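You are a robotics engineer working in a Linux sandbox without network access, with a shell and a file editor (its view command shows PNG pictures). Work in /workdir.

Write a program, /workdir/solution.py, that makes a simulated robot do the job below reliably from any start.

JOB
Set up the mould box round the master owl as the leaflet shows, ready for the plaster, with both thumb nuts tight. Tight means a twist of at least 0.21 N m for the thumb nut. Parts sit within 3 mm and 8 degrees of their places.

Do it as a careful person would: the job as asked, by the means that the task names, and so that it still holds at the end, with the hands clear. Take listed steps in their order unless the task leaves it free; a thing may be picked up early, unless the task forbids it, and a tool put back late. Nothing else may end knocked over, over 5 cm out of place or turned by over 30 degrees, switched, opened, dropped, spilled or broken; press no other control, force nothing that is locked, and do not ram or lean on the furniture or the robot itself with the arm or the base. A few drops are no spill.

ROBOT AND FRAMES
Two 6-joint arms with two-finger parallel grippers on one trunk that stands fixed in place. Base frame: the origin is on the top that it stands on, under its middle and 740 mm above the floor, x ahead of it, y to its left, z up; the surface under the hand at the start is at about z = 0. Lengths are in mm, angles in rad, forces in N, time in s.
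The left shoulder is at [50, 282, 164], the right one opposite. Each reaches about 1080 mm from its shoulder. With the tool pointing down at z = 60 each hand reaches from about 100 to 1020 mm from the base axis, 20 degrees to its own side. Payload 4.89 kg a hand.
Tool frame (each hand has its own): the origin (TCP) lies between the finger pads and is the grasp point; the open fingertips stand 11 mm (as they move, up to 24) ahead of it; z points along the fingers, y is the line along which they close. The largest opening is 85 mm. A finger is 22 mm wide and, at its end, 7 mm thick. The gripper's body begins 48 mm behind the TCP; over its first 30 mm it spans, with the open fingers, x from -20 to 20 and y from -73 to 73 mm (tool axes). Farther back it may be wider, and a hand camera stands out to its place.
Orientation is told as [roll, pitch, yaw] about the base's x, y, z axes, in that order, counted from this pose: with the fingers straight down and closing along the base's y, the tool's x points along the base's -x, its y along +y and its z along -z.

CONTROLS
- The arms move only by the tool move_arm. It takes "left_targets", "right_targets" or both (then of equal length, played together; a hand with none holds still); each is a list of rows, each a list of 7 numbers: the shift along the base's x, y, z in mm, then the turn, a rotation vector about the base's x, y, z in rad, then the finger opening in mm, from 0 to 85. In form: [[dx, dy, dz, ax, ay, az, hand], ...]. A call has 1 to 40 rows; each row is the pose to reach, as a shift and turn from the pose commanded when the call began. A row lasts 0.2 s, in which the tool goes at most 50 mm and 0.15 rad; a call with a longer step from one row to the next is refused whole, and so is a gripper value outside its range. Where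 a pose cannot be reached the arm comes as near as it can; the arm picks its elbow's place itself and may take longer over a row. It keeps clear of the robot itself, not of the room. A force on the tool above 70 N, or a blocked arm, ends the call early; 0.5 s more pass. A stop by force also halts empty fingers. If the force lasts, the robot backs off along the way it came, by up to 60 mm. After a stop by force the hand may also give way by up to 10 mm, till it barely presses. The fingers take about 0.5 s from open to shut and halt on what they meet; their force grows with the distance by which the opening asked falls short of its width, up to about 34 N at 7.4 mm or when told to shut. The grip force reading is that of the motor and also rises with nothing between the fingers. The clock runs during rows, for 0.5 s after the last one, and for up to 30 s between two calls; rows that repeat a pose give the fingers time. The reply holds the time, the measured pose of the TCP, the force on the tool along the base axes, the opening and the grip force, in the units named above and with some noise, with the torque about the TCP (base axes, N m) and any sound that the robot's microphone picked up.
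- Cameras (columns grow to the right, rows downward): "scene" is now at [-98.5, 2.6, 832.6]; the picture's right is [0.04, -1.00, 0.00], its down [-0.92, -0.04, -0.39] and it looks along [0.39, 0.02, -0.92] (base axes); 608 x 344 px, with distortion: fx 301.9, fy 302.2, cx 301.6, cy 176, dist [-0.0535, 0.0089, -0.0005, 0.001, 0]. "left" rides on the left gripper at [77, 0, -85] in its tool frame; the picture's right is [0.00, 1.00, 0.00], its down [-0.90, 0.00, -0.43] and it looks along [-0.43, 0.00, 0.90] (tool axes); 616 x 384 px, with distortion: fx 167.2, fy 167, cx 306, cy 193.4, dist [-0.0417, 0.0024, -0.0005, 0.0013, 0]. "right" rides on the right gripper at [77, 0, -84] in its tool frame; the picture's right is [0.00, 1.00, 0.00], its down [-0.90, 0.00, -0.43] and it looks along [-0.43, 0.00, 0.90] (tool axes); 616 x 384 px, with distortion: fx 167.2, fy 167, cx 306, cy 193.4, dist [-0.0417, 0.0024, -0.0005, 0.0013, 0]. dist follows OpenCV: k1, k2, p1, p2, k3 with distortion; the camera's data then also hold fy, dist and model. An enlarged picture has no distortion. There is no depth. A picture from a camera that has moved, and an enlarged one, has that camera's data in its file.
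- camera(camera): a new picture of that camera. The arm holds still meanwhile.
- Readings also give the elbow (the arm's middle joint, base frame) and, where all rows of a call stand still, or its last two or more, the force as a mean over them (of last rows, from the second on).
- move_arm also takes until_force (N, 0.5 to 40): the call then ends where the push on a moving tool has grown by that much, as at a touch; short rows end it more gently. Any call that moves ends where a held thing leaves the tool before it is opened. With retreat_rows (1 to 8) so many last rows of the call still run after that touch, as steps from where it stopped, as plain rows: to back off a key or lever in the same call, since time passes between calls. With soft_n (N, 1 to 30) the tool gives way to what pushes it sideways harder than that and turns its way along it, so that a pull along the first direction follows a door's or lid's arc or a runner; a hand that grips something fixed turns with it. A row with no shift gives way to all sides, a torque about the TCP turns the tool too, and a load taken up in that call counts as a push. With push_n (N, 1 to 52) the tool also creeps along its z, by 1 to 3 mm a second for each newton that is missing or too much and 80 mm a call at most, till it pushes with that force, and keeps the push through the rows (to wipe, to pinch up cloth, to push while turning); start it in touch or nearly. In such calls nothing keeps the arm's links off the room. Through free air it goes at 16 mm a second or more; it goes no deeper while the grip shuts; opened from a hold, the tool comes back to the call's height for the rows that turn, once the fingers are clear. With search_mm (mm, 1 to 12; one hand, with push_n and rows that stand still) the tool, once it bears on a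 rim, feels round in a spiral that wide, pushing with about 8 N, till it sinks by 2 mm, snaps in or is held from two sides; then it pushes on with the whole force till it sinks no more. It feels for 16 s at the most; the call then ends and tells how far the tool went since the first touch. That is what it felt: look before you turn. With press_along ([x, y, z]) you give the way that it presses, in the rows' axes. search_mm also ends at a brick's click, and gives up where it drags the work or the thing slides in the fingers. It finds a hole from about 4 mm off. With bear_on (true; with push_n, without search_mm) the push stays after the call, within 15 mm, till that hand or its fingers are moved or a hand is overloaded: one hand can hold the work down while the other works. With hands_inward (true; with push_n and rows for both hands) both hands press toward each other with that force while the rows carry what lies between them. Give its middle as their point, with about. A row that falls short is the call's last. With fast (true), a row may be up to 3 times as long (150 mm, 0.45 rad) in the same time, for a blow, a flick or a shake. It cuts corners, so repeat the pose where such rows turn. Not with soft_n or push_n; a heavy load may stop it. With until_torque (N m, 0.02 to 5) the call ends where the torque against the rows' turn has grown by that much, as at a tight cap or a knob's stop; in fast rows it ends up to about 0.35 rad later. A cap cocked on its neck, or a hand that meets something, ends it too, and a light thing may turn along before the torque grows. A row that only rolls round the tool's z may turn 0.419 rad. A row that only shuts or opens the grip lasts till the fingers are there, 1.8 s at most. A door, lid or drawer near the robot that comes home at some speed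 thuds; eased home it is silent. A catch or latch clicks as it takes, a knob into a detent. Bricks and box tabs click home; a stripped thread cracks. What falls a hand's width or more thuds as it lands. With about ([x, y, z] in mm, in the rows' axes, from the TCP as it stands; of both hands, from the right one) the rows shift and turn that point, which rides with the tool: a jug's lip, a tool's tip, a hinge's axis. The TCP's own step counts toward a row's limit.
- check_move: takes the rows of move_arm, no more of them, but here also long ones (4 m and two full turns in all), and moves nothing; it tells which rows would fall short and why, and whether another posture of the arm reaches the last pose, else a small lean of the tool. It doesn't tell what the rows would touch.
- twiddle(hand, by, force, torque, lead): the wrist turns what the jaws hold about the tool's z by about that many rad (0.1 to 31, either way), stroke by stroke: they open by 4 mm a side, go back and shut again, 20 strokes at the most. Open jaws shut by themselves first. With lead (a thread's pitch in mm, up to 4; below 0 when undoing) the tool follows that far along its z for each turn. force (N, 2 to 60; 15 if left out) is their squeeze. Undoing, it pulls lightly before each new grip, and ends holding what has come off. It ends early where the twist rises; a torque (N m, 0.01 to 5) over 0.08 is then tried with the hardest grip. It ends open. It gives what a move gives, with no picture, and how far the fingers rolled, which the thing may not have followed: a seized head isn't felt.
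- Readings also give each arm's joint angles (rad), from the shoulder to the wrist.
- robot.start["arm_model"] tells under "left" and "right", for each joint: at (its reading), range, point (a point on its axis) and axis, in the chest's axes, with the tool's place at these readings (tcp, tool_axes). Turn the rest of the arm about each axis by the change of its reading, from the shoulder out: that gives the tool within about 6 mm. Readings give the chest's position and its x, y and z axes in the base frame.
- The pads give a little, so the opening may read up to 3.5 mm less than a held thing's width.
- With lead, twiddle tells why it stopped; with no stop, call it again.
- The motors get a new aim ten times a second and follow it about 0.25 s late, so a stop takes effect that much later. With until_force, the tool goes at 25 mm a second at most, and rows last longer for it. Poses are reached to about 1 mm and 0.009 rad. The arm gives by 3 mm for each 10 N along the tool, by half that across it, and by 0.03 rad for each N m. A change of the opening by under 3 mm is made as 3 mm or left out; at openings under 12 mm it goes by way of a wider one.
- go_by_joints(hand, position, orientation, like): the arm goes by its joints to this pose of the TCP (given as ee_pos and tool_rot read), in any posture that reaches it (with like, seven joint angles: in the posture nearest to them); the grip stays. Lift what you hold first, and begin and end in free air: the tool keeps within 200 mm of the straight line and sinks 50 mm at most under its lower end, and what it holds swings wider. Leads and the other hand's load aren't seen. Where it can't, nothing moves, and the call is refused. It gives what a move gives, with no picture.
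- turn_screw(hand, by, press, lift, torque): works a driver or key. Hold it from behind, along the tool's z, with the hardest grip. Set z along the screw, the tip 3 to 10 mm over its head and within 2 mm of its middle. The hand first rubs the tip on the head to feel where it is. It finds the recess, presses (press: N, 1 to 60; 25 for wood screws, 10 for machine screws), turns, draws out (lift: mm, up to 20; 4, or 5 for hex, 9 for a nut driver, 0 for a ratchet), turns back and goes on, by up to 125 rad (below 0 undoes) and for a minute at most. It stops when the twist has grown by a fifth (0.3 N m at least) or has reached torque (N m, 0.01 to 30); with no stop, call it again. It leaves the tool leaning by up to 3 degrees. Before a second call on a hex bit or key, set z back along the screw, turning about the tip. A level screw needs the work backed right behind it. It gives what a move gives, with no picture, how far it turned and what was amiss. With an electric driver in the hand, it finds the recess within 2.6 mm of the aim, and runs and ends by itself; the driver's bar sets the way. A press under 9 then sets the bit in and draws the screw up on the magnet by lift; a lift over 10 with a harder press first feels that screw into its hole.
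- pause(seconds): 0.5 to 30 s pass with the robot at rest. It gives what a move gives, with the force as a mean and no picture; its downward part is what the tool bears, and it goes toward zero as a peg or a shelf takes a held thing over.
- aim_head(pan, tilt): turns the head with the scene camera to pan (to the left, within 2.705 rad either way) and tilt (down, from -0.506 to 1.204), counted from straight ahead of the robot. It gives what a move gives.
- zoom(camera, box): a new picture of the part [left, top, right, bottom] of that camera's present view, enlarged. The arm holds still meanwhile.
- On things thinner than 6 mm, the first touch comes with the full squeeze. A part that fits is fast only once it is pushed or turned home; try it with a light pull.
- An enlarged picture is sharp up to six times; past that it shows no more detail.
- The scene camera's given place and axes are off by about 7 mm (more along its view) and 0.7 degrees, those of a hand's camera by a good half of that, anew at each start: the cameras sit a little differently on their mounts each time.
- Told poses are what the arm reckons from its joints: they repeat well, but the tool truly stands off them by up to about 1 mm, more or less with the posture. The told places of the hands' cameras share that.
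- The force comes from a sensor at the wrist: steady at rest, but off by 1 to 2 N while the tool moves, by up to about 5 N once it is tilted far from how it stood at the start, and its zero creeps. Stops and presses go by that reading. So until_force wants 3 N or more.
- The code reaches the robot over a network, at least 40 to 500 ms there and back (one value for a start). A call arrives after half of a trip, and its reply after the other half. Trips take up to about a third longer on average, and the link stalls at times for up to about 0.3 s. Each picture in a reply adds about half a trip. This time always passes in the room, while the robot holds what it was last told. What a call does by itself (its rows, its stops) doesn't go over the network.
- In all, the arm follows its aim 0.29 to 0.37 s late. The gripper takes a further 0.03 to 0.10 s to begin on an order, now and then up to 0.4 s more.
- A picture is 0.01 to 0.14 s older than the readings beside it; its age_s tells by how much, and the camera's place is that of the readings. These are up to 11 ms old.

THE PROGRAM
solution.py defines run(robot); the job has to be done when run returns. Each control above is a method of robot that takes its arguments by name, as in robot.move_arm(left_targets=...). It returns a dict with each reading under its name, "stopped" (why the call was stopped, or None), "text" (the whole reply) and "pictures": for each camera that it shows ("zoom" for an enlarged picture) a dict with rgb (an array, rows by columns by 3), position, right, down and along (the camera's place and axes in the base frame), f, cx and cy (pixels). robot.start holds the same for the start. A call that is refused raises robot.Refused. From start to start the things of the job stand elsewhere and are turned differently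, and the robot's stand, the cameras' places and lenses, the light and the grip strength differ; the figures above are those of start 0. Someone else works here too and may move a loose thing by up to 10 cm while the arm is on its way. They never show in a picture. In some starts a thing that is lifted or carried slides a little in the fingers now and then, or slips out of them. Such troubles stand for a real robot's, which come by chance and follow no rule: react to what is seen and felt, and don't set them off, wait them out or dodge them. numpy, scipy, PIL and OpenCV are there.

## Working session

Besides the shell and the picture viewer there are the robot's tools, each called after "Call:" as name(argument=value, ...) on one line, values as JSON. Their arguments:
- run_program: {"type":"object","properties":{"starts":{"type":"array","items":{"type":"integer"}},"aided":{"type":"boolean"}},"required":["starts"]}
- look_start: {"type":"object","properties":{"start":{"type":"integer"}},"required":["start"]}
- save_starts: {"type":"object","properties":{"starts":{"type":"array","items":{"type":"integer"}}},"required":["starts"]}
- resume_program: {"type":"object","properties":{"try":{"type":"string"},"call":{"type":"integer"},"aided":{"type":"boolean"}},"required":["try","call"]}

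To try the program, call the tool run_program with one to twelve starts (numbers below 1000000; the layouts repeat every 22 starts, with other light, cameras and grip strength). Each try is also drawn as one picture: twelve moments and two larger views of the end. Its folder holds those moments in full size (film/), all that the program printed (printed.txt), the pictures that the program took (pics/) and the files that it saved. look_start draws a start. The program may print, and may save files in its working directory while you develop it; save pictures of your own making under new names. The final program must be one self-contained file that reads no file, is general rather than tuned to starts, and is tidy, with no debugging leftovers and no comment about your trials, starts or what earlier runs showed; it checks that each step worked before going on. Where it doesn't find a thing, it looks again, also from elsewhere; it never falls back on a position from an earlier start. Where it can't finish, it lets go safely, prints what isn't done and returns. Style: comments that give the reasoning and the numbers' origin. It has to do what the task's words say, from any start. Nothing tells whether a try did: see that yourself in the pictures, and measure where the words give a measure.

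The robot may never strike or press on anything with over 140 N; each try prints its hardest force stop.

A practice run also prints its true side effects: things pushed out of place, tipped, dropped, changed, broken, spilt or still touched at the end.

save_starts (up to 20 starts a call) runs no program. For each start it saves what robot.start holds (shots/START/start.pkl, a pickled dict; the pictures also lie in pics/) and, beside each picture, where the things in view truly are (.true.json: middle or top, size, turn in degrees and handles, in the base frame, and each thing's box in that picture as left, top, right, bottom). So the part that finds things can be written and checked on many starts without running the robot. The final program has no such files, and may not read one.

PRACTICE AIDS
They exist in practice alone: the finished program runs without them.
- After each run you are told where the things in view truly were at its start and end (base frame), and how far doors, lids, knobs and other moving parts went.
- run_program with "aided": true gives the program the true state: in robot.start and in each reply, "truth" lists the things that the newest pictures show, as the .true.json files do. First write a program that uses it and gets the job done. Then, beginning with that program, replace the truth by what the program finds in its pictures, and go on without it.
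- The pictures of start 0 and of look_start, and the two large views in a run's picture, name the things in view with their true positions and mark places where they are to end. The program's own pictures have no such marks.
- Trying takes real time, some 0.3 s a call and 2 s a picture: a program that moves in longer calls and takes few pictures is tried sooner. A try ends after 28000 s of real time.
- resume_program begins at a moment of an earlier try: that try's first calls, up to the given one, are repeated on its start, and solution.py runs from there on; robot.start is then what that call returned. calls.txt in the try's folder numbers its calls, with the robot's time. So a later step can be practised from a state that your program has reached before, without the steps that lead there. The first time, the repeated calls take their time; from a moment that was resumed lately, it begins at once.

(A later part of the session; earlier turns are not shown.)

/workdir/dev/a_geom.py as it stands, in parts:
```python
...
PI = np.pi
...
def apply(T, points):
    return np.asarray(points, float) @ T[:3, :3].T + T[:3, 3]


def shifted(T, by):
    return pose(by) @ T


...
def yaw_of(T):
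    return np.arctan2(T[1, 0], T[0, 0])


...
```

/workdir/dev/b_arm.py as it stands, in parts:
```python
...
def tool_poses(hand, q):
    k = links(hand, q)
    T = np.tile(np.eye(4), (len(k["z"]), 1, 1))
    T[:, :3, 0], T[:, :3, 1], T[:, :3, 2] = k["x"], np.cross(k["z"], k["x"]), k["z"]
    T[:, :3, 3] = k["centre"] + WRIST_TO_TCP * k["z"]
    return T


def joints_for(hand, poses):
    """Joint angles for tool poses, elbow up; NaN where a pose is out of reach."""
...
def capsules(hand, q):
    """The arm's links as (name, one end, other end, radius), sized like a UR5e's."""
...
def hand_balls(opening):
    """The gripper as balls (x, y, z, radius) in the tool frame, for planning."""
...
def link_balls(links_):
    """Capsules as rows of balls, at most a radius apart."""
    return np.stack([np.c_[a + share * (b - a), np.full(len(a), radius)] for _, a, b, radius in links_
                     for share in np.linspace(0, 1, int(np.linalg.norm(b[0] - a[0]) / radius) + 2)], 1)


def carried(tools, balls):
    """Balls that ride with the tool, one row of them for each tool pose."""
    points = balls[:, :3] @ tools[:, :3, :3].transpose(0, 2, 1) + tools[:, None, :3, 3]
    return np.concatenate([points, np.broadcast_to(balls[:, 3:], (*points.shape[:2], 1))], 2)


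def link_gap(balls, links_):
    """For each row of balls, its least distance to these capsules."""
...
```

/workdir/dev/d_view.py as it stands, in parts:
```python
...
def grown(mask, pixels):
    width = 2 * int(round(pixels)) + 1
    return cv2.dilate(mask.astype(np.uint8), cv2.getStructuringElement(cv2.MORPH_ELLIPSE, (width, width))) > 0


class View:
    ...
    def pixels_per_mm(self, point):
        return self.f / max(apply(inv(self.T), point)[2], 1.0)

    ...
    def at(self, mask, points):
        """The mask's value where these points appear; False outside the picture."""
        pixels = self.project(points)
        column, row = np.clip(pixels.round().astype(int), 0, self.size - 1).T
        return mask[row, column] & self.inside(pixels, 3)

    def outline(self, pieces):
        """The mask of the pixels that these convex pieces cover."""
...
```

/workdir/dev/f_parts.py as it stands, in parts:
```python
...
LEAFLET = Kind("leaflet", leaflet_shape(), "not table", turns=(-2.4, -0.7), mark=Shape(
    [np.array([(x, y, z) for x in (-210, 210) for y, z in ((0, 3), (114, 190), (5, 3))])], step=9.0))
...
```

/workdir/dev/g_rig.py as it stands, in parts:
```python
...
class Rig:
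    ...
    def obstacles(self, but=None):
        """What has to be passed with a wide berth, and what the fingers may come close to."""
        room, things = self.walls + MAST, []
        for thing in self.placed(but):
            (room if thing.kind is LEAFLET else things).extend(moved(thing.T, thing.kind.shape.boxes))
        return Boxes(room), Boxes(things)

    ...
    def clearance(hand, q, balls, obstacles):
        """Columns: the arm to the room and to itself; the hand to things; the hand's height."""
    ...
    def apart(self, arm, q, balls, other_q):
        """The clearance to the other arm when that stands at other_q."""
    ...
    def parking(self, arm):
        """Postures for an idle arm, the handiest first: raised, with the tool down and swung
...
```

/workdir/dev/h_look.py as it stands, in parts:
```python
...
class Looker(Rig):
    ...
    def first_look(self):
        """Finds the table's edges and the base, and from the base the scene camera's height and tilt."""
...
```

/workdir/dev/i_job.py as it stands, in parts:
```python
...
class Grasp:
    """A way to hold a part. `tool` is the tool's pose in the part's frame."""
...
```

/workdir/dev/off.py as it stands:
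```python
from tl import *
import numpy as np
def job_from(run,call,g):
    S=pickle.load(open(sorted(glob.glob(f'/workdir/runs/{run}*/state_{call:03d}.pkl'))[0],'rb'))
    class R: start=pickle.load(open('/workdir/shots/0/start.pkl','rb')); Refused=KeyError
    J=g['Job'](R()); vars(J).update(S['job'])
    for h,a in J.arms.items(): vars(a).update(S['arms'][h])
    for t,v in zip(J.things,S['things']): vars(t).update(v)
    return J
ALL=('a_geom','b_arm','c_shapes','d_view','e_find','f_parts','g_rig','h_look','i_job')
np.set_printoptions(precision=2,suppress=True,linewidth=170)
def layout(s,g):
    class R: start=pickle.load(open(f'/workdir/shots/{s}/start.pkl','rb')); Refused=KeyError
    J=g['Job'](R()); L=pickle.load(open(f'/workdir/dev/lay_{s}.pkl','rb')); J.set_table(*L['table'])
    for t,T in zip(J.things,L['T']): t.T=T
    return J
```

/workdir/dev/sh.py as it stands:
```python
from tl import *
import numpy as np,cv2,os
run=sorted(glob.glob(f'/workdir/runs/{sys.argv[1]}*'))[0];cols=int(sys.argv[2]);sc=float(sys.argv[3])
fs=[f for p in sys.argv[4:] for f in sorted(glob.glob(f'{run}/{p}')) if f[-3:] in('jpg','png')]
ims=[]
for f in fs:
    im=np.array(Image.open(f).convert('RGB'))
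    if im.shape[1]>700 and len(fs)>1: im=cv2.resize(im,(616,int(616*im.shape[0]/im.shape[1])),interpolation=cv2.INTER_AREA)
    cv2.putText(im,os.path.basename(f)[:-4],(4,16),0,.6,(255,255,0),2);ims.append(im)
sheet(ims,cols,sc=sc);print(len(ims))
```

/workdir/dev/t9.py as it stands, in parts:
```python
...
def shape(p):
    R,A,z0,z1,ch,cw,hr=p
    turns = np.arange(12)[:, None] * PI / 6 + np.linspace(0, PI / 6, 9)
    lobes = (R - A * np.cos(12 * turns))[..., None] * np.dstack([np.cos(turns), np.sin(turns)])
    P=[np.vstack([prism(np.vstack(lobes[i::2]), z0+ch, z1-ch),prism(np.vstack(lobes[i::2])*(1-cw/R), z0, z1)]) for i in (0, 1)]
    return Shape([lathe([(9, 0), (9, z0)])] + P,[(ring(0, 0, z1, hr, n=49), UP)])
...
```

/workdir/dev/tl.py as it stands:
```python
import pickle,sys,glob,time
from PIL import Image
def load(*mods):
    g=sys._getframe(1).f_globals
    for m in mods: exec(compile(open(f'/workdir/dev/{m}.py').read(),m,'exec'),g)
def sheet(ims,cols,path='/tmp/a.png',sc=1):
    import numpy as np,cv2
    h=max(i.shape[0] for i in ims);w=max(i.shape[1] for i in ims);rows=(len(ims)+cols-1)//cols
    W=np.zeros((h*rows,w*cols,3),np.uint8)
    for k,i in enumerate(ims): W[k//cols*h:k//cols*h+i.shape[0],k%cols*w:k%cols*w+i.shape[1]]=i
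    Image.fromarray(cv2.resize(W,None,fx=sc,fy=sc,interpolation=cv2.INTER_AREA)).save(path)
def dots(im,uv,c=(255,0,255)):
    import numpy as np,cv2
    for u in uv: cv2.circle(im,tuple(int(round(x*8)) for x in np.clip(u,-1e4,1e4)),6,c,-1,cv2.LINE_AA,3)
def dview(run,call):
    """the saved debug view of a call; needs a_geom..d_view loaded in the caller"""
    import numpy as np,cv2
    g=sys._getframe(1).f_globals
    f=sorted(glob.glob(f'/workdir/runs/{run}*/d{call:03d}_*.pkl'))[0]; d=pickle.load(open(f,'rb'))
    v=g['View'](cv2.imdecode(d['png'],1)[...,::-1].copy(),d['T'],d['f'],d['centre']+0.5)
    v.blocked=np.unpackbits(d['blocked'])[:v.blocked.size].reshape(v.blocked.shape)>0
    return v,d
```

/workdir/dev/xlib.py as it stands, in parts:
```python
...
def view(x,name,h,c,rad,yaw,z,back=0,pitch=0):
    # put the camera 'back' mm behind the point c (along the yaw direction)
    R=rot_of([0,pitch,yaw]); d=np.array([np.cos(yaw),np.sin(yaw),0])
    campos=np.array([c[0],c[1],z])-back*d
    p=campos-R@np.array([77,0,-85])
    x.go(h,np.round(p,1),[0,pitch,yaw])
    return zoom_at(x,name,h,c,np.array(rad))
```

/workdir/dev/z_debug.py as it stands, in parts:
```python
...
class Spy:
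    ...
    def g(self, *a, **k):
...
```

View /tmp/a.png

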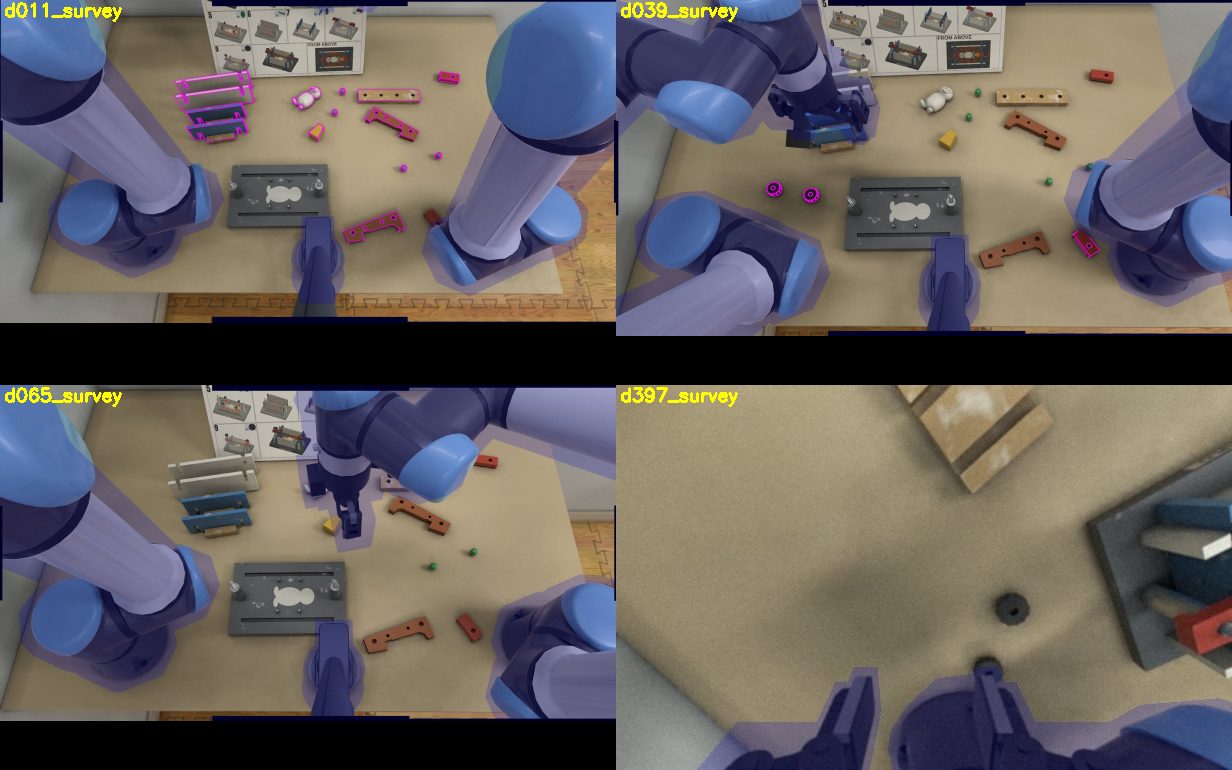

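```bash
cd /workdir/dev; ls ../runs/018_start7/pics | head -20; cat ../runs/018_start7/pics/003_zoom.json; head -14 ../runs/018_start7/calls.txt | cut -c1-200; cat t3.py | head -20; cat mklay.py
```

```text
000_left.json
000_left.png
000_right.json
000_right.png
000_scene.json
000_scene.png
002_scene.json
002_scene.png
003_zoom.json
003_zoom.png
004_zoom.json
004_zoom.png
005_zoom.json
005_zoom.png
006_zoom.json
006_zoom.png
007_zoom.json
007_zoom.png
008_zoom.json
008_zoom.png
{"position": [-98.7, 0.1, 832.4], "right": [0.0025, -1.0, 0.0], "down": [-0.9208, -0.0023, -0.3899], "along": [0.3899, 0.001, -0.9209], "f": 989.6, "cx": 911.7, "cy": 464.1, "age_s": 0.047}1 1.2 s aim_head
2 1.5 s camera
3 1.8 s zoom
4 2.1 s zoom
5 2.3 s zoom
6 2.6 s zoom
7 2.9 s zoom
8 3.1 s zoom
9 3.4 s zoom
10 3.7 s zoom
11 3.9 s zoom
12 9.4 s check_move
13 12.9 s move_arm
14 13.1 s check_move
from tl import *
load('a_geom','b_arm','c_shapes','d_view','e_find','f_parts')
ims=[]
for c in (139,146,149,155,157,164):
    v,d=dview('010',c); T=d['before'][d['focus'][0]] if c in (146,164) else d['things'][d['focus'][0]][1]
    u=v.project(apply(T,[0,0,12])); s=v.pixels_per_mm(T[:3,3]); k=22/s
    M=np.float32([[k,0,260-k*u[0]],[0,k,260-k*u[1]]])
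    im=cv2.warpAffine((255*(v.rgb/255.)**.6).astype(np.uint8),M,(520,520),flags=cv2.INTER_CUBIC)
    P,_=visible_edges(STUD.shape,T,v,[]); dots(im,v.project(apply(T,P))@M[:,:2].T+M[:,2]); ims.append(im); print(c,s,apply(inv(T),v.eye))
sheet(ims,3)
from off import *
load(*ALL)
NAMES={'register stud':STUD,'clamp claw':CLAW,'thumb nut':NUT,'master owl':OWL,'pouring plug':PLUG}
for s in range(12):
    S=pickle.load(open(f'../runs/007_start{s}/survey.pkl','rb'))
    class R:
        start=pickle.load(open(f'/workdir/shots/{s}/start.pkl','rb')); Refused=KeyError; n=0
        def aim_head(self,**k): return {}
        def camera(self,**k): return dict(pictures=dict(scene=S['wide']))
        def zoom(self,**k): self.n+=1; return dict(pictures=dict(zoom=S['zooms'][(self.n-1)%9]))
    J=Job(R()); J.first_look()
    truth={(t['name'],*t['centre']):t for t in S['truth']}
    for f in glob.glob(f'/workdir/shots/{s}/pics/*.true.json'):
        import json; truth.update({(t['name'],*t['centre']):t for t in json.load(open(f))['things']})
    b=[t for t in truth.values() if t['name']=='mould base'][0]
    tb=flat(*b['centre'][:2],np.radians(b['yaw'])); J.align_scene(tb,flat(0,0,PI*(angle(tb,J.base.T)>1.5)))
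    miss=[t.kind.name for t in J.missing()]
    for t in truth.values():
        if t['name'] in NAMES and not any(p.T is not None and p.kind is NAMES[t['name']] and np.hypot(*(p.T[:2,3]-t['centre'][:2]))<15 for p in J.parts):
            p=next((p for p in J.missing() if p.kind is NAMES[t['name']]),None)
            if p: p.T=flat(*t['centre'][:2],np.radians(t['yaw']))
    print(s,'missing',miss,'still',[t.kind.name for t in J.missing()],J.table.round().ravel(),'base',J.base.T[:2,3].round(),b['yaw'])
    pickle.dump(dict(table=J.table,T=[t.T for t in J.things]),open(f'lay_{s}.pkl','wb'))
```

```bash
cd /workdir/dev; cat >> off.py <<'EOF'
def replay(run,g,first=2):
    """a Job whose robot replays the scene pictures of a run from call `first` on"""
    import json
    d=sorted(glob.glob(f'/workdir/runs/{run}*'))[0]; s=int(d.split('start')[-1])%22
    def pic(n,name):
        p=json.load(open(f'{d}/pics/{n:03d}_{name}.json')); p['rgb']=np.array(Image.open(f'{d}/pics/{n:03d}_{name}.png').convert('RGB')); return p
    class R:
        start=pickle.load(open(f'/workdir/shots/{s if s<12 else 0}/start.pkl','rb')); Refused=KeyError; n=first
        def aim_head(self,**k): return {}
        def camera(self,**k): return dict(pictures=dict(scene=pic(first,'scene')))
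        def zoom(self,**k): self.n+=1; return dict(pictures=dict(zoom=pic(self.n,'zoom')))
    return g['Job'](R())
EOF
cat > u1.py <<'EOF'
from off import *
load(*ALL)
_q=quality_of
ims=[]
def quality_of(kind,T,edges,view,coloured,free):
    r=_q(kind,T,edges,view,coloured,free)
    if kind is LEAFLET:
        shown = view.at(free, apply(T, kind.mark.points)).mean()
        body = view.outline([apply(T, piece) for piece in kind.mark.pieces]); rim = grown(body, 4 * view.pixels_per_mm(T[:3, 3])) & ~body
        cover, spill = ((coloured & free & area).sum() / max((free & area).sum(), 1) for area in (body, rim))
        print('  ',T[:2,3].round(),np.degrees(yaw_of(T)).round(1),'q %.2f edges %.2f shown %.2f cover %.2f spill %.2f'%(r,edges,shown,cover,spill))
    return r
for run in sys.argv[1:]:
    J=replay(run,globals()); print(run); J.first_look()
EOF
python u1.py 018_start7 018_start6 018_start8 018_start9 015_start1 015_start2 015_start4 015_start5 014_start3 013_start0; grep -h -i -A8 '"name": "leaflet' ../shots/*/pics/000_scene.true.json | head -5; python - <<'EOF'
import json,glob
for s in range(12):
    for t in json.load(open(f'/workdir/shots/{s}/pics/000_scene.true.json'))['things']:
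        if 'leaf' in t['name'] or 'card' in t['name'] or 'instr' in t['name']: print(s,t)
EOF
```

```text
018_start7
   [519.  81.] -87.5 q 0.49 edges 0.68 shown 0.71 cover 0.99 spill 0.28
018_start6
   [517. -36.] -91.7 q 0.63 edges 0.91 shown 0.69 cover 0.99 spill 0.10
   [517. -36.] -91.7 q 0.63 edges 0.91 shown 0.69 cover 0.99 spill 0.10
   [-206.  228.] -92.8 q 0.00 edges 0.03 shown 0.28 cover 0.92 spill 0.62
   [-189. -224.] -92.3 q 0.00 edges 0.07 shown 0.28 cover 0.71 spill 0.14
   [517. -36.] -91.7 q 0.63 edges 0.91 shown 0.69 cover 0.99 spill 0.10
018_start8
   [496.  91.] -95.6 q 0.63 edges 0.85 shown 0.74 cover 0.99 spill 0.11
   [540. 259.] -146.3 q 0.00 edges 0.21 shown 0.71 cover 0.88 spill 0.66
   [496.  91.] -95.6 q 0.63 edges 0.85 shown 0.74 cover 0.99 spill 0.11
   [496.  91.] -95.6 q 0.63 edges 0.85 shown 0.74 cover 0.99 spill 0.11
018_start9
   [526. -97.] -91.6 q 0.61 edges 0.85 shown 0.71 cover 0.99 spill 0.12
   [529. -16.] -114.8 q 0.00 edges 0.33 shown 0.72 cover 0.83 spill 0.50
   [526. -97.] -91.6 q 0.61 edges 0.85 shown 0.71 cover 0.99 spill 0.12
015_start1
   [478.  76.] -93.8 q 0.58 edges 0.79 shown 0.72 cover 0.99 spill 0.14
   [478.  76.] -93.8 q 0.58 edges 0.79 shown 0.72 cover 0.99 spill 0.14
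   [478.  76.] -93.8 q 0.58 edges 0.79 shown 0.72 cover 0.99 spill 0.14
015_start2
   [539.  -8.] -89.2 q 0.61 edges 0.90 shown 0.69 cover 0.99 spill 0.12
   [536.   7.] -97.1 q 0.00 edges 0.39 shown 0.69 cover 0.94 spill 0.39
   [539.  -8.] -89.2 q 0.61 edges 0.90 shown 0.69 cover 0.99 spill 0.12
015_start4
   [445.   7.] -92.7 q 0.60 edges 0.77 shown 0.75 cover 0.99 spill 0.14
   [445.   7.] -92.7 q 0.60 edges 0.77 shown 0.75 cover 0.99 spill 0.14
   [445.   7.] -92.7 q 0.60 edges 0.77 shown 0.75 cover 0.99 spill 0.14
015_start5
   [524.  -0.] -89.2 q 0.57 edges 0.80 shown 0.71 cover 0.99 spill 0.16
   [602. 191.] -141.7 q 0.00 edges 0.24 shown 0.62 cover 0.87 spill 0.59
   [505.  25.] -106.0 q 0.00 edges 0.27 shown 0.68 cover 0.88 spill 0.41
   [524.  -0.] -89.2 q 0.57 edges 0.80 shown 0.71 cover 0.99 spill 0.16
014_start3
   [479.  55.] -90.4 q 0.62 edges 0.81 shown 0.75 cover 0.99 spill 0.14
   [479.  55.] -90.4 q 0.62 edges 0.81 shown 0.75 cover 0.99 spill 0.14
   [479.  55.] -90.4 q 0.62 edges 0.81 shown 0.75 cover 0.99 spill 0.14
013_start0
   [512. -25.] -94.0 q 0.59 edges 0.80 shown 0.72 cover 0.99 spill 0.15
   [125. 535.] -145.2 q 0.00 edges 0.08 shown 0.08 cover 0.86 spill 0.19
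   [512. -25.] -94.0 q 0.59 edges 0.80 shown 0.72 cover 0.99 spill 0.15
6 {'name': 'mould leaflet', 'centre': [624.0, -42.0, 133.0], 'size': [420.0, 193.0, 265.0], 'yaw': -92.0, 'tilt': 0, 'foot_top_z': [0.0, 265.0], 'box': [167, 56, 299, 162]}
7 {'name': 'mould leaflet', 'centre': [610.0, 86.0, 133.0], 'size': [420.0, 193.0, 265.0], 'yaw': -88.0, 'tilt': 0, 'foot_top_z': [0.0, 265.0], 'box': [254, 11, 384, 114]}
8 {'name': 'mould leaflet', 'centre': [594.0, 84.0, 133.0], 'size': [420.0, 193.0, 265.0], 'yaw': -95.0, 'tilt': 0, 'foot_top_z': [0.0, 265.0], 'box': [171, 28, 319, 126]}
10 {'name': 'mould leaflet', 'centre': [604.0, -121.0, 133.0], 'size': [420.0, 193.0, 265.0], 'yaw': -90.0, 'tilt': 0, 'foot_top_z': [0.0, 265.0], 'box': [245, -2, 398, 110]}
```

```bash
cd /workdir/dev; cat > u2.py <<'EOF'
from off import *
load(*ALL)
J=job_from('018_start6',87,globals())
part=J.parts[1]; print(part.T[:3,3],np.degrees(yaw_of(part.T)), apply(part.T,part.kind.shape.middle), J.table)
for t in J.things: print(t.kind.name, None if t.T is None else t.T[:3,3].round())
obst=J.obstacles(part)
for hand,arm in J.arms.items():
  for lean in (0,.26,-.26,.52,-.52,.78,-.78,1.0,-1.0):
    for x,y,tip,w,turn in part.kind.grips:
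      for flip in (0,PI):
        g=Grasp(x,y,tip,w,turn,flip,lean); tool=part.T@g.tool
        q=joints_for(hand,[tool,shifted(tool,-70*tool[:3,2])])
        if np.isnan(q).all(): continue
        ok=~np.isnan(q).any(1); sp=J.clearance(hand,q[ok],hand_balls(w+9),obst)
        print(hand,lean,x,round(flip),ok,sp.round().tolist(),q[ok][0].round(2))
EOF
python u2.py; python sh.py 018_start6 1 1 'd066*'
```

```text
[ 214.56 -494.58    0.  ] -106.82964978457497 [ 192.83 -488.01    8.  ] [[-109.5  -681.69]
 [ 746.37  546.38]]
leaflet [529. -38.   0.]
base [331. -36.   0.]
rack [327. 221.  -0.]
stud block [ 442. -295.   -0.]
clay half [331. -36.  22.]
clay half [ 215. -495.    0.]
owl [170. -92.  -0.]
plug [ 149. -318.    0.]
stud [  85. -162.   -0.]
stud [ 572. -428.   -0.]
stud [455. -27.  -0.]
stud [468. -88.  -0.]
long board [394. 237.   6.]
long board [349. 226.   6.]
short board [304. 216.   6.]
short board [259. 205.   6.]
claw [ 342. -468.   -0.]
claw [ 334. -280.    0.]
thumb nut [197. 143.   0.]
thumb nut [457. 147.   0.]
left 0 -27 0 [ True  True] [[-33.0, 60.0, 4.0], [-32.0, 60.0, 74.0]] [ 1.27  1.17  0.55  1.72  1.57 -0.59]
left 0 -27 3 [ True  True] [[-33.0, 60.0, 4.0], [-32.0, 60.0, 74.0]] [1.27 1.17 0.55 1.72 1.57 2.55]
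left 0.26 0 3 [ True  True] [[-19.0, 60.0, 4.0], [-8.0, 60.0, 72.0]] [1.24 1.07 0.83 2.11 1.42 2.54]
left 0.26 -27 3 [ True  True] [[-9.0, 60.0, 4.0], [4.0, 60.0, 72.0]] [1.22 1.   0.97 2.18 1.42 2.52]
left -0.26 0 0 [ True  True] [[-19.0, 60.0, 4.0], [-8.0, 60.0, 72.0]] [ 1.24  1.07  0.83  2.11  1.42 -0.6 ]
left -0.26 -27 0 [ True  True] [[-9.0, 60.0, 4.0], [4.0, 60.0, 72.0]] [ 1.22  1.    0.97  2.18  1.42 -0.62]
left 0.52 0 3 [ True  True] [[2.0, 60.0, 5.0], [21.0, 60.0, 66.0]] [1.2  0.99 1.12 2.53 1.26 2.54]
left 0.52 -27 3 [ True  True] [[12.0, 60.0, 5.0], [24.0, 60.0, 66.0]] [1.17 0.93 1.22 2.57 1.25 2.52]
left -0.52 0 0 [ True  True] [[2.0, 57.0, 5.0], [21.0, 60.0, 66.0]] [ 1.2   0.99  1.12  2.53  1.26 -0.6 ]
left -0.52 -27 0 [ True  True] [[12.0, 59.0, 5.0], [24.0, 60.0, 66.0]] [ 1.17  0.93  1.22  2.57  1.25 -0.62]
left 0.78 0 3 [ True  True] [[-6.0, 53.0, 5.0], [24.0, 60.0, 55.0]] [1.15 1.   1.28 2.92 1.09 2.59]
left 0.78 -27 3 [ True  True] [[-21.0, 51.0, 5.0], [24.0, 60.0, 55.0]] [1.13 0.95 1.38 2.96 1.08 2.57]
left -0.78 0 0 [ True  True] [[-6.0, 41.0, 5.0], [24.0, 60.0, 55.0]] [ 1.15  1.    1.28  2.92  1.09 -0.55]
left -0.78 -27 0 [ True  True] [[-21.0, 47.0, 5.0], [24.0, 60.0, 55.0]] [ 1.13  0.95  1.38  2.96  1.08 -0.57]
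left 1.0 0 3 [ True  True] [[-54.0, 39.0, 5.0], [-28.0, 50.0, 42.0]] [1.12 1.06 1.33 3.25 0.96 2.68]
left 1.0 -27 3 [ True  True] [[-55.0, 33.0, 5.0], [-9.0, 41.0, 42.0]] [1.09 1.03 1.42 3.29 0.94 2.65]
left -1.0 0 0 [ True  True] [[-54.0, 39.0, -10.0], [-28.0, 50.0, 27.0]] [ 1.12  1.06  1.33  3.25  0.96 -0.46]
left -1.0 -27 0 [ True  True] [[-55.0, 33.0, -11.0], [-9.0, 41.0, 27.0]] [ 1.09  1.03  1.42  3.29  0.94 -0.49]
right 0 0 0 [False  True] [[-79.0, 60.0, 73.0]] [-1.8  -1.52  2.69  1.16  1.57  0.06]
right 0.26 0 0 [False  True] [[-64.0, 60.0, 72.0]] [-1.85 -1.07  2.67  1.34  1.57  0.02]
right 0.26 0 3 [False  True] [[-98.0, 60.0, 72.0]] [-1.   -1.4   2.77  1.54  1.77 -2.3 ]
right 0.26 -27 0 [False  True] [[-69.0, 60.0, 72.0]] [-1.83 -1.2   2.67  1.21  1.56  0.03]
right 0.26 -27 3 [False  True] [[-55.0, 60.0, 72.0]] [-0.7  -1.23  2.76  1.64  1.81 -1.99]
right -0.26 0 0 [False  True] [[-98.0, 60.0, 72.0]] [-1.   -1.4   2.77  1.54  1.77  0.84]
right -0.26 -27 0 [False  True] [[-55.0, 60.0, 72.0]] [-0.7  -1.23  2.76  1.64  1.81  1.15]
right 0.52 0 0 [ True  True] [[-95.0, 60.0, 5.0], [-39.0, 60.0, 66.0]] [-1.85 -0.64  2.79  1.63  1.56  0.01]
right 0.52 0 3 [False  True] [[-27.0, 60.0, 66.0]] [-0.25 -0.88  2.79  1.89  2.09 -1.52]
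right 0.52 -27 0 [False  True] [[-55.0, 60.0, 66.0]] [-1.85 -0.75  2.64  1.38  1.56  0.02]
right 0.52 -27 3 [False  True] [[-13.0, 60.0, 66.0]] [-0.08 -0.73  2.74  1.89  2.08 -1.32]
right -0.52 0 0 [False  True] [[-27.0, 60.0, 66.0]] [-0.25 -0.88  2.79  1.89  2.09  1.63]
right -0.52 -27 0 [False  True] [[-13.0, 60.0, 66.0]] [-0.08 -0.73  2.74  1.89  2.08  1.82]
right 0.78 0 0 [ True  True] [[-57.0, 60.0, 5.0], [-1.0, 60.0, 55.0]] [-1.86 -0.24  2.71  1.69  1.56  0.01]
right 0.78 0 3 [False  True] [[-8.0, 60.0, 55.0]] [ 0.14 -0.41  2.73  1.92  2.26 -1.  ]
right 0.78 -27 0 [ True  True] [[-83.0, 60.0, 5.0], [-25.0, 60.0, 55.0]] [-1.85 -0.34  2.76  1.64  1.56  0.01]
right 0.78 -27 3 [False  True] [[-6.0, 60.0, 55.0]] [ 0.24 -0.32  2.66  1.87  2.22 -0.88]
right -0.78 0 0 [False  True] [[4.0, 60.0, 55.0]] [ 0.14 -0.41  2.73  1.92  2.26  2.15]
right -0.78 -27 0 [False  True] [[19.0, 60.0, 55.0]] [ 0.24 -0.32  2.66  1.87  2.22  2.27]
right 1.0 0 0 [ True  True] [[-26.0, 60.0, 5.0], [24.0, 60.0, 42.0]] [-1.86  0.04  2.62  1.66  1.56  0.  ]
right 1.0 0 3 [False  True] [[-18.0, 50.0, 42.0]] [ 0.31 -0.08  2.64  1.84  2.34 -0.66]
right 1.0 -27 0 [ True  True] [[-51.0, 60.0, 5.0], [7.0, 60.0, 42.0]] [-1.85 -0.02  2.68  1.67  1.56  0.01]
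right 1.0 -27 3 [ True  True] [[-26.0, 33.0, 5.0], [-11.0, 41.0, 42.0]] [ 0.19  0.06  2.77  2.2   2.41 -0.79]
right -1.0 0 0 [False  True] [[9.0, 50.0, 27.0]] [ 0.31 -0.08  2.64  1.84  2.34  2.48]
right -1.0 -27 0 [ True  True] [[-12.0, 33.0, -11.0], [15.0, 41.0, 27.0]] [0.19 0.06 2.77 2.2  2.41 2.35]
1
```

View /tmp/a.png

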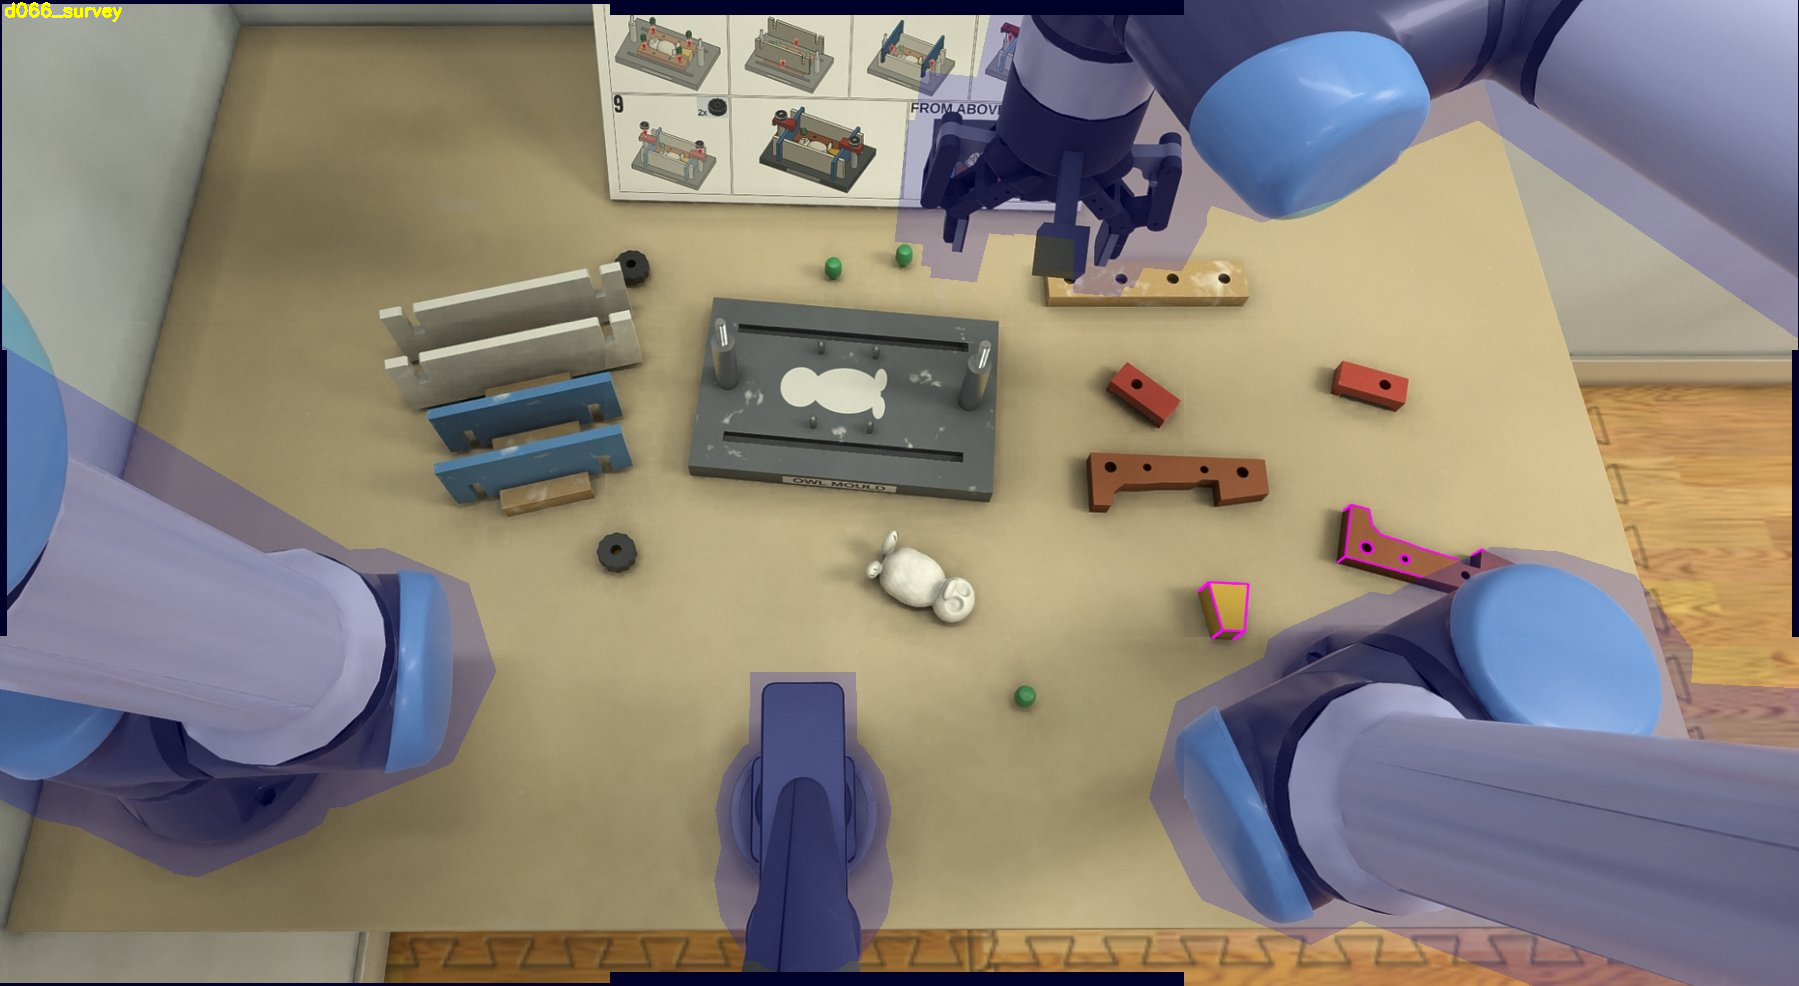

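```bash
cd /workdir/dev; cat > u2.py <<'EOF'
from off import *
load(*ALL)
J=job_from('018_start6',87,globals())
part=J.parts[1]
obst=J.obstacles(part)
arm=J.arms['left']; hand='left'; other=J.arms['right']
parks=J.parking(other); print(parks[:,[0,2]].T)
for lean in (0,.26,.4,.52,.65,.78):
    for x,y,tip,w,turn in part.kind.grips+[(-45,-32,3,25,0)]:
      for flip in (0,):
        g=Grasp(x,y,tip,w,turn,flip,-lean); tool=part.T@g.tool
        q=joints_for(hand,[tool,shifted(tool,-70*tool[:3,2])])
        if np.isnan(q).any(): continue
        sp=J.clearance(hand,q,hand_balls(w+9),obst)
        print(hand,lean,x,round(flip),sp[:,0].round().tolist(),np.array([J.apart(arm,q,hand_balls(w+9),p).min() for p in parks]).round())
        if lean==.52:
            body = np.concatenate([link_balls(capsules(arm.hand, q)[2:]), carried(tool_poses(arm.hand, q), hand_balls(w+9))], 1)
            for p in parks[[4,5,-3,-1]]:
              print('    ',p[[0,2]],{c[0]:link_gap(body,[c]).min().round() for c in capsules('right',p)[:5]})
EOF
python u2.py
```

```text
[[-0.45 -0.2  -0.05  0.1  -0.9  -1.4   0.4   0.8   0.   -0.6   0.6  -1.2   1.2  -1.8   1.8  -2.3  -2.8 ]
 [ 1.6   1.6   1.6   1.6   1.6   1.6   1.6   1.6   0.5   0.5   0.5   0.5   0.5   0.5   0.5   0.5   0.5 ]]
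left 0 -27 0 [-33.0, -32.0] [ -56.  -27.  -20.  -20. -107. -111.  -20.  -74.  -20.  -69.  -20. -119.  -20. -124.  -20. -108.  -46.]
left 0 -45 0 [-26.0, -25.0] [ -65.  -33.  -19.  -19. -123. -117.  -19.  -98.  -19.  -80.  -19. -129.  -19. -135.  -19.  -91.  -35.]
left 0.26 0 0 [-19.0, -8.0] [ -75.  -41.  -21.  -21. -123. -131.  -21. -114.  -21.  -92.  -21. -130.  -21. -126.  -21.  -82.  -37.]
left 0.26 -27 0 [-9.0, 4.0] [ -74.  -40.  -20.  -18. -110. -117.  -30. -118.  -18.  -89.  -18. -115.  -18. -115.  -18.  -61.  -18.]
left 0.26 -45 0 [-1.0, 12.0] [ -67.  -36.  -17.  -15. -102. -122.  -39. -126.  -15.  -79.  -15. -111.  -15. -105.  -15.  -46.  -15.]
left 0.4 0 0 [-7.0, 9.0] [ -74.  -41.  -21.  -21. -109. -119.  -34. -110.  -21.  -88.  -21. -117.  -21. -116.  -21.  -69.  -22.]
left 0.4 -27 0 [3.0, 21.0] [ -61.  -32.  -17.  -17.  -90. -119.  -48. -119.  -17.  -70.  -17. -104.  -17.  -95.  -17.  -46.  -17.]
left 0.4 -45 0 [10.0, 24.0] [ -49.  -24.  -12.  -12.  -93. -118.  -51. -111.  -12.  -61.  -12. -114.  -12.  -87.  -12.  -31.  -12.]
left 0.52 0 0 [2.0, 21.0] [ -70.  -37.  -22.  -22.  -90. -128.  -40. -107.  -22.  -82.  -22. -104.  -22.  -98.  -22.  -56.  -22.]
     [-0.9  1.6] {'foot': np.float64(8.0), 'column': np.float64(6.0), 'shoulder': np.float64(-47.0), 'upper': np.float64(-48.0), 'elbow': np.float64(184.0)}
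     [-1.4  1.6] {'foot': np.float64(8.0), 'column': np.float64(6.0), 'shoulder': np.float64(-94.0), 'upper': np.float64(-79.0), 'elbow': np.float64(175.0)}
     [1.8 0.5] {'foot': np.float64(8.0), 'column': np.float64(6.0), 'shoulder': np.float64(59.0), 'upper': np.float64(160.0), 'elbow': np.float64(269.0)}
     [-2.8  0.5] {'foot': np.float64(8.0), 'column': np.float64(6.0), 'shoulder': np.float64(27.0), 'upper': np.float64(50.0), 'elbow': np.float64(207.0)}
left 0.52 -27 0 [12.0, 24.0] [ -56.  -28.  -16.  -16.  -88. -112.  -41. -109.  -16.  -63.  -16. -120.  -16.  -87.  -16.  -32.  -16.]
     [-0.9  1.6] {'foot': np.float64(14.0), 'column': np.float64(17.0), 'shoulder': np.float64(-54.0), 'upper': np.float64(-35.0), 'elbow': np.float64(186.0)}
     [-1.4  1.6] {'foot': np.float64(14.0), 'column': np.float64(17.0), 'shoulder': np.float64(-78.0), 'upper': np.float64(-63.0), 'elbow': np.float64(181.0)}
     [1.8 0.5] {'foot': np.float64(14.0), 'column': np.float64(17.0), 'shoulder': np.float64(71.0), 'upper': np.float64(173.0), 'elbow': np.float64(286.0)}
     [-2.8  0.5] {'foot': np.float64(14.0), 'column': np.float64(17.0), 'shoulder': np.float64(43.0), 'upper': np.float64(74.0), 'elbow': np.float64(220.0)}
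left 0.52 -45 0 [19.0, 24.0] [ -45.  -19.  -11.  -11.  -95. -102.  -37. -102.  -11.  -63.  -11. -115.  -11.  -74.  -11.  -16.  -11.]
     [-0.9  1.6] {'foot': np.float64(19.0), 'column': np.float64(28.0), 'shoulder': np.float64(-61.0), 'upper': np.float64(-48.0), 'elbow': np.float64(189.0)}
     [-1.4  1.6] {'foot': np.float64(19.0), 'column': np.float64(28.0), 'shoulder': np.float64(-68.0), 'upper': np.float64(-55.0), 'elbow': np.float64(186.0)}
     [1.8 0.5] {'foot': np.float64(19.0), 'column': np.float64(28.0), 'shoulder': np.float64(81.0), 'upper': np.float64(182.0), 'elbow': np.float64(298.0)}
     [-2.8  0.5] {'foot': np.float64(19.0), 'column': np.float64(28.0), 'shoulder': np.float64(55.0), 'upper': np.float64(91.0), 'elbow': np.float64(230.0)}
left 0.65 0 0 [10.0, 24.0] [ -62.  -32.  -22.  -22.  -79. -117.  -22.  -97.  -22.  -72.  -22. -119.  -22.  -89.  -22.  -41.  -22.]
left 0.65 -27 0 [13.0, 24.0] [ -43.  -19.  -15.  -15.  -87.  -96.  -15. -102.  -15.  -59.  -15. -114.  -15.  -73.  -15.  -17.  -15.]
left 0.65 -45 0 [9.0, 24.0] [-45. -16.  -8.  -8. -92. -89.  -8. -94.  -8. -64.  -8. -98.  -8. -58.  -8.  -8.  -8.]
left 0.78 0 0 [-6.0, 24.0] [ -47.  -22.  -22.  -22.  -89.  -99.  -22.  -85.  -22.  -61.  -22. -111.  -22.  -77.  -22.  -25.  -22.]
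left 0.78 -27 0 [-21.0, 24.0] [-41. -14. -14. -14. -84. -84. -14. -89. -14. -58. -14. -96. -14. -57. -14. -14. -14.]
left 0.78 -45 0 [-25.0, 24.0] [-43. -12.  -6.  -6. -80. -83.  -6. -93.  -6. -61.  -6. -83.  -6. -42.  -6.  -6.  -6.]
```

```bash
cd /workdir/dev; grep -l check_move *.py; cat s3.py; grep -h "would meet" ../runs/*/printed.txt ../runs/*/log.txt 2>/dev/null | cut -c1-300 | shuf -n 8 --random-source=a_geom.py
```

```text
e1.py
e4.py
g_rig.py
z_debug.py
from s1 import *
load('e_find')
DEBUG=len(sys.argv)>2
class Kind:
    def __init__(s,name,shape,colour,period=2*PI,mark=None,z=0): s.name,s.shape,s.colour,s.turns,s.mark,s.rests=name,shape,colour,period if type(period)==tuple else(0,period),mark or shape,[flat(0,0,0,z)]
LONG=board_shape(190,70,74,(39,70));SHORT=board_shape(140,62,50,(0,31));RACK=Shape([brick((-35,35),(-90,90),(0,18))],step=3)
slots=[(SHORT,flat(0,-69,0,6)),(SHORT,flat(0,-23,0,6)),(LONG,flat(0,23,0,6)),(LONG,flat(0,69,0,6))]
K=[[Kind('leaflet',leaflet_shape(),'not table',(-2.4,-.7),Shape([np.array([(x,y,z) for x in(-210,210) for y,z in((0,0),(90,150),(5,0))])],step=9))],[Kind('base',base_shape(),'grey')],[Kind('rack',joined((RACK,np.eye(4)),*slots,step=3),'blue',mark=joined(*slots[:2],step=9))],
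 [Kind('clay+',clay_shape(1),'clay'),Kind('clay-',clay_shape(-1),'clay')],[Kind('plug',plug_shape(),'yellow')],[Kind('block',Shape([brick((-85,85),(-18,18),(0,16))],step=3),'wood',PI)],
 [Kind('claw',claw_shape(),'red')],[Kind('stud',stud_shape(),'green',.1)],[Kind('owl',owl_shape(),'white')],[Kind('nut',nut_shape(),'black',.1)]]
ims=[]
for s in eval(sys.argv[1]):
    S=pickle.load(open(f'../runs/007_start{s}/survey.pkl','rb'));t0=time.time()
    v=stitch(S['zooms'],S['wide']);r=S['reply']
    v.blocked=v.outline(robot_pieces({h:np.delete(r[h+'_joint angles'],2) for h in SIDE},{h:85 for h in SIDE},v.eye,.014))|(v.rgb.max(2)==0)
    c=Colours(v,~v.blocked)
    n,lab,st,_=cv2.connectedComponentsWithStats((cv2.blur((c.table&~v.blocked).astype(np.float32),(7,7))>.9).astype(np.uint8))
    P=v.on_level(np.argwhere(lab==1+st[1:,4].argmax())[::7,::-1],0);lo,hi=np.percentile(P,[.1,99.9],axis=0)
    free=v.outline([brick((lo[0],hi[0]),(lo[1],hi[1]),(0,0))])&~v.blocked
    out=[];im=v.rgb.copy()
    for ks in K:
        for q,k,T in spot(ks,{'leaflet':1,'base':1,'rack':1}.get(ks[0].name,9),v,c,free,[(k.shape,T) for _,k,T in out]):
            out.append((q,k,T));dots(im,v.project(apply(T,visible_edges(k.shape,T,v,[])[0])))
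    print(s,'table',lo[:2].round(),hi[:2].round(),'%.1fs'%(time.time()-t0),' '.join('%s %.2f'%(k.name,q) for q,k,T in out))
    im[v.blocked]//=2
    ims.append(cv2.resize(im,(990,515),interpolation=cv2.INTER_AREA))
sheet(ims,2)
left [74, -20, 10] 0 0.14 {'stopped': None, 'text': "left hand would fall short: row 2 (row 2: the arm would meet the robot's body; short by 159.0 mm and 0.0 rad; no clear posture reaches the last pose from here; it does with the tool turned by [0.192, 0.192, 0.0] rad about the base axes)", 'left ha
[340 492s]      move_arm {} z 101.20 F [0.4, -0.5, -0.6] M [0.06, 0.05, 0.0] w 70.0 | left hand out of reach, approached as far as the arm can: row 13 (row 13: the arm would meet the robot's body; short by 9.0 mm and 0.035 rad)
left [40, -158, 10] 0 0.15 {'stopped': None, 'text': 'left hand would fall short: row 2 (row 2: the arm would meet the other arm; short by 140.0 mm and 0.0 rad; another posture of the arm reaches the last pose)', 'left hand would fall short': 'row 2 (row 2: the arm would meet the other arm; short by
right [192, -488, 10] 0 0.19 {'stopped': None, 'text': "right hand would fall short: row 1, 2 (row 1: the arm would meet the robot's body; short by 111.0 mm and 0.0 rad; no clear posture reaches the last pose from here; it does with the tool turned by [0.0, 0.262, 0.0] rad about the base axes)", 'ri
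right [77, -210, 10] 1.5 0.14 {'stopped': None, 'text': "right hand would fall short: row 2 (row 2: the arm would meet the robot's body; short by 54.0 mm and 0.0 rad; another posture of the arm reaches the last pose)", 'right hand would fall short': "row 2 (row 2: the arm would meet the robot's body
left [192, -488, 10] 0 0.28 {'stopped': None, 'text': 'left hand would fall short: row 1, 2 (row 1: the arm would meet the other arm; short by 492.0 mm and 0.0 rad; no clear posture reaches the last pose from here)', 'left hand would fall short': 'row 1, 2 (row 1: the arm would meet the other arm; s
[345 499s]      move_arm {'until_force': 15} z 119.20 F [0.1, -0.4, -0.4] M [0.04, 0.0, -0.01] w 70.0 | left hand out of reach, approached as far as the arm can: row 1 (row 1: the arm would meet the robot's body; short by 25.0 mm and 0.0 rad)
left [16, -286, 10] 0 0.24 {'stopped': None, 'text': 'left hand would fall short: row 1, 2 (row 1: the arm would meet the other arm; short by 262.0 mm and 0.0 rad; no clear posture reaches the last pose from here)', 'left hand would fall short': 'row 1, 2 (row 1: the arm would meet the other arm; sh
```

```bash
cd /workdir/dev; cat e4.py; cat e5.py; grep -l "would meet" ../runs/*/printed.txt
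```

```text
import pickle,re
def run(robot):
    rng=np.random.default_rng(0)
    def meas(r,h):
        T=np.eye(4);T[:3,:3]=Rotation.from_euler('xyz',r[h+'_tool_rot']).as_matrix();T=T@TOOL_DOWN;T[:3,3]=r[h+'_ee_pos'];return T
    def row(A,B,g=85): return [*map(float,B[:3,3]-A[:3,3]),*map(float,Rotation.from_matrix(B[:3,:3]@A[:3,:3].T).as_rotvec()),g]
    def qq(r,h): return np.delete(r[h+'_joint angles'],2)
    h='right';log=[]
    cmd=flat(330,-80,0.4,200)@TOOL_DOWN
    r=robot.go_by_joints(hand=h,position=[330,-80,200],orientation=[0,0,.4]);print(r['text'][:300])
    def move(T,tag,n=1,g=85,**k):
        nonlocal cmd
        n=max(n,int(np.ceil(distance(cmd,T)/45)),int(np.ceil(angle(cmd,T)/.14)))
        r=robot.move_arm(right_targets=[row(cmd,blend(cmd,T,(i+1)/n),g) for i in range(n)],**k);cmd=T
        log.append((tag,T,meas(r,h),qq(r,h),r['right_force'],r['right_grip_width']));return r
    log.append(('gbj',cmd,meas(r,h),qq(r,h),0,0));c0=cmd
    for i in range(25): move(c0@pose(rng.normal(0,15,3),rng.normal(0,.03,3)),'big')
    move(c0,'big')
    for i in range(30): move(shifted(cmd,[0.25*(1 if i<15 else -1),0,0]),'x')
    for i in range(20): move(shifted(cmd,[0,0,-1]),'z')
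    # check_move boundaries
    chk=[]
    for h2 in('right','left'):
      last=robot.pause(seconds=.5);A=meas(last,h2) if h2=='left' else cmd
      for i in range(260):
        s=SIDE[h2]
        if i%2: a=rng.uniform(-.6,2.2);d=rng.uniform(110,230);p=[60+d*np.cos(a),s*(-420+d*np.sin(a)),rng.uniform(20,60)]
        else: p=[rng.uniform(-30,130),rng.uniform(-130,200)*s,rng.uniform(20,150)]
        B=flat(p[0],p[1],rng.uniform(-1.5,1.5)+s*.8,p[2])@TOOL_DOWN@pose(turn=[0,rng.choice([0,0,-.5,-.25,.25,.5]),0])
        M=B.copy();M[:3,3]=[280,-s*150,200];M2=shifted(B,[0,0,0])
        r=robot.check_move(**{h2+'_targets':[row(A,M),row(A,B)]})
        chk.append((h2,M,B,r['text'],qq(last,'left'),qq(last,'right')))
    # fingertip reach against the opening
    move(flat(200,-80,0,80)@TOOL_DOWN,'t')
    for g in(85,60,40,24,12):
        move(cmd,'t',4,g);T=cmd
        r=move(shifted(T,[0,0,-75]),'touch',20,g,until_force=3);print(g,r['stopped'],r['right_ee_pos'],r['right_force'],r['right_grip_width'],r['time'])
        r=robot.pause(seconds=.5);print('  ',r['right_ee_pos'],r['right_force'])
        cmd=meas(r,h);r=move(shifted(cmd,[0,0,20]),'t',1,g);print('   up',np.round(cmd[:3,3],1),r['right_ee_pos'])
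        r=robot.go_by_joints(hand=h,position=[200,-80,80],orientation=[0,0,0]);cmd=T;print('   gbj',r['right_ee_pos'],r['right_tool_rot'],r['time'])
    pickle.dump((log,chk),open('log.pkl','wb'))
import pickle
def run(robot):
    r=robot.aim_head(pan=0.0,tilt=1.17)
    w=robot.camera(camera='scene');out={'wide':w['pictures']['scene'],'zooms':[],'truth':[],'reply':{k:v for k,v in r.items() if k not in('pictures',)}}
    p=out['wide'];T=camera_pose(p)
    c=apply(inv(T),[(x,y,0) for x in(-110,780) for y in(-660,700)]);uv=c[:,:2]/c[:,2:]*p['f']+[p['cx'],p['cy']];print(uv)
    lo=np.maximum(uv.min(0),0);hi=np.minimum(uv.max(0),[608,344])
    for i in range(3):
        for j in range(3):
            a=lo+(hi-lo)*[i/3,j/3];b=lo+(hi-lo)*[(i+1)/3,(j+1)/3]
            z=robot.zoom(camera='scene',box=[int(a[0]),int(a[1]),int(b[0])+1,int(b[1])+1]);out['zooms'].append(z['pictures']['zoom']);out['truth']+=z['truth']
    pickle.dump(out,open('survey.pkl','wb'))
../runs/003_start0/printed.txt
```

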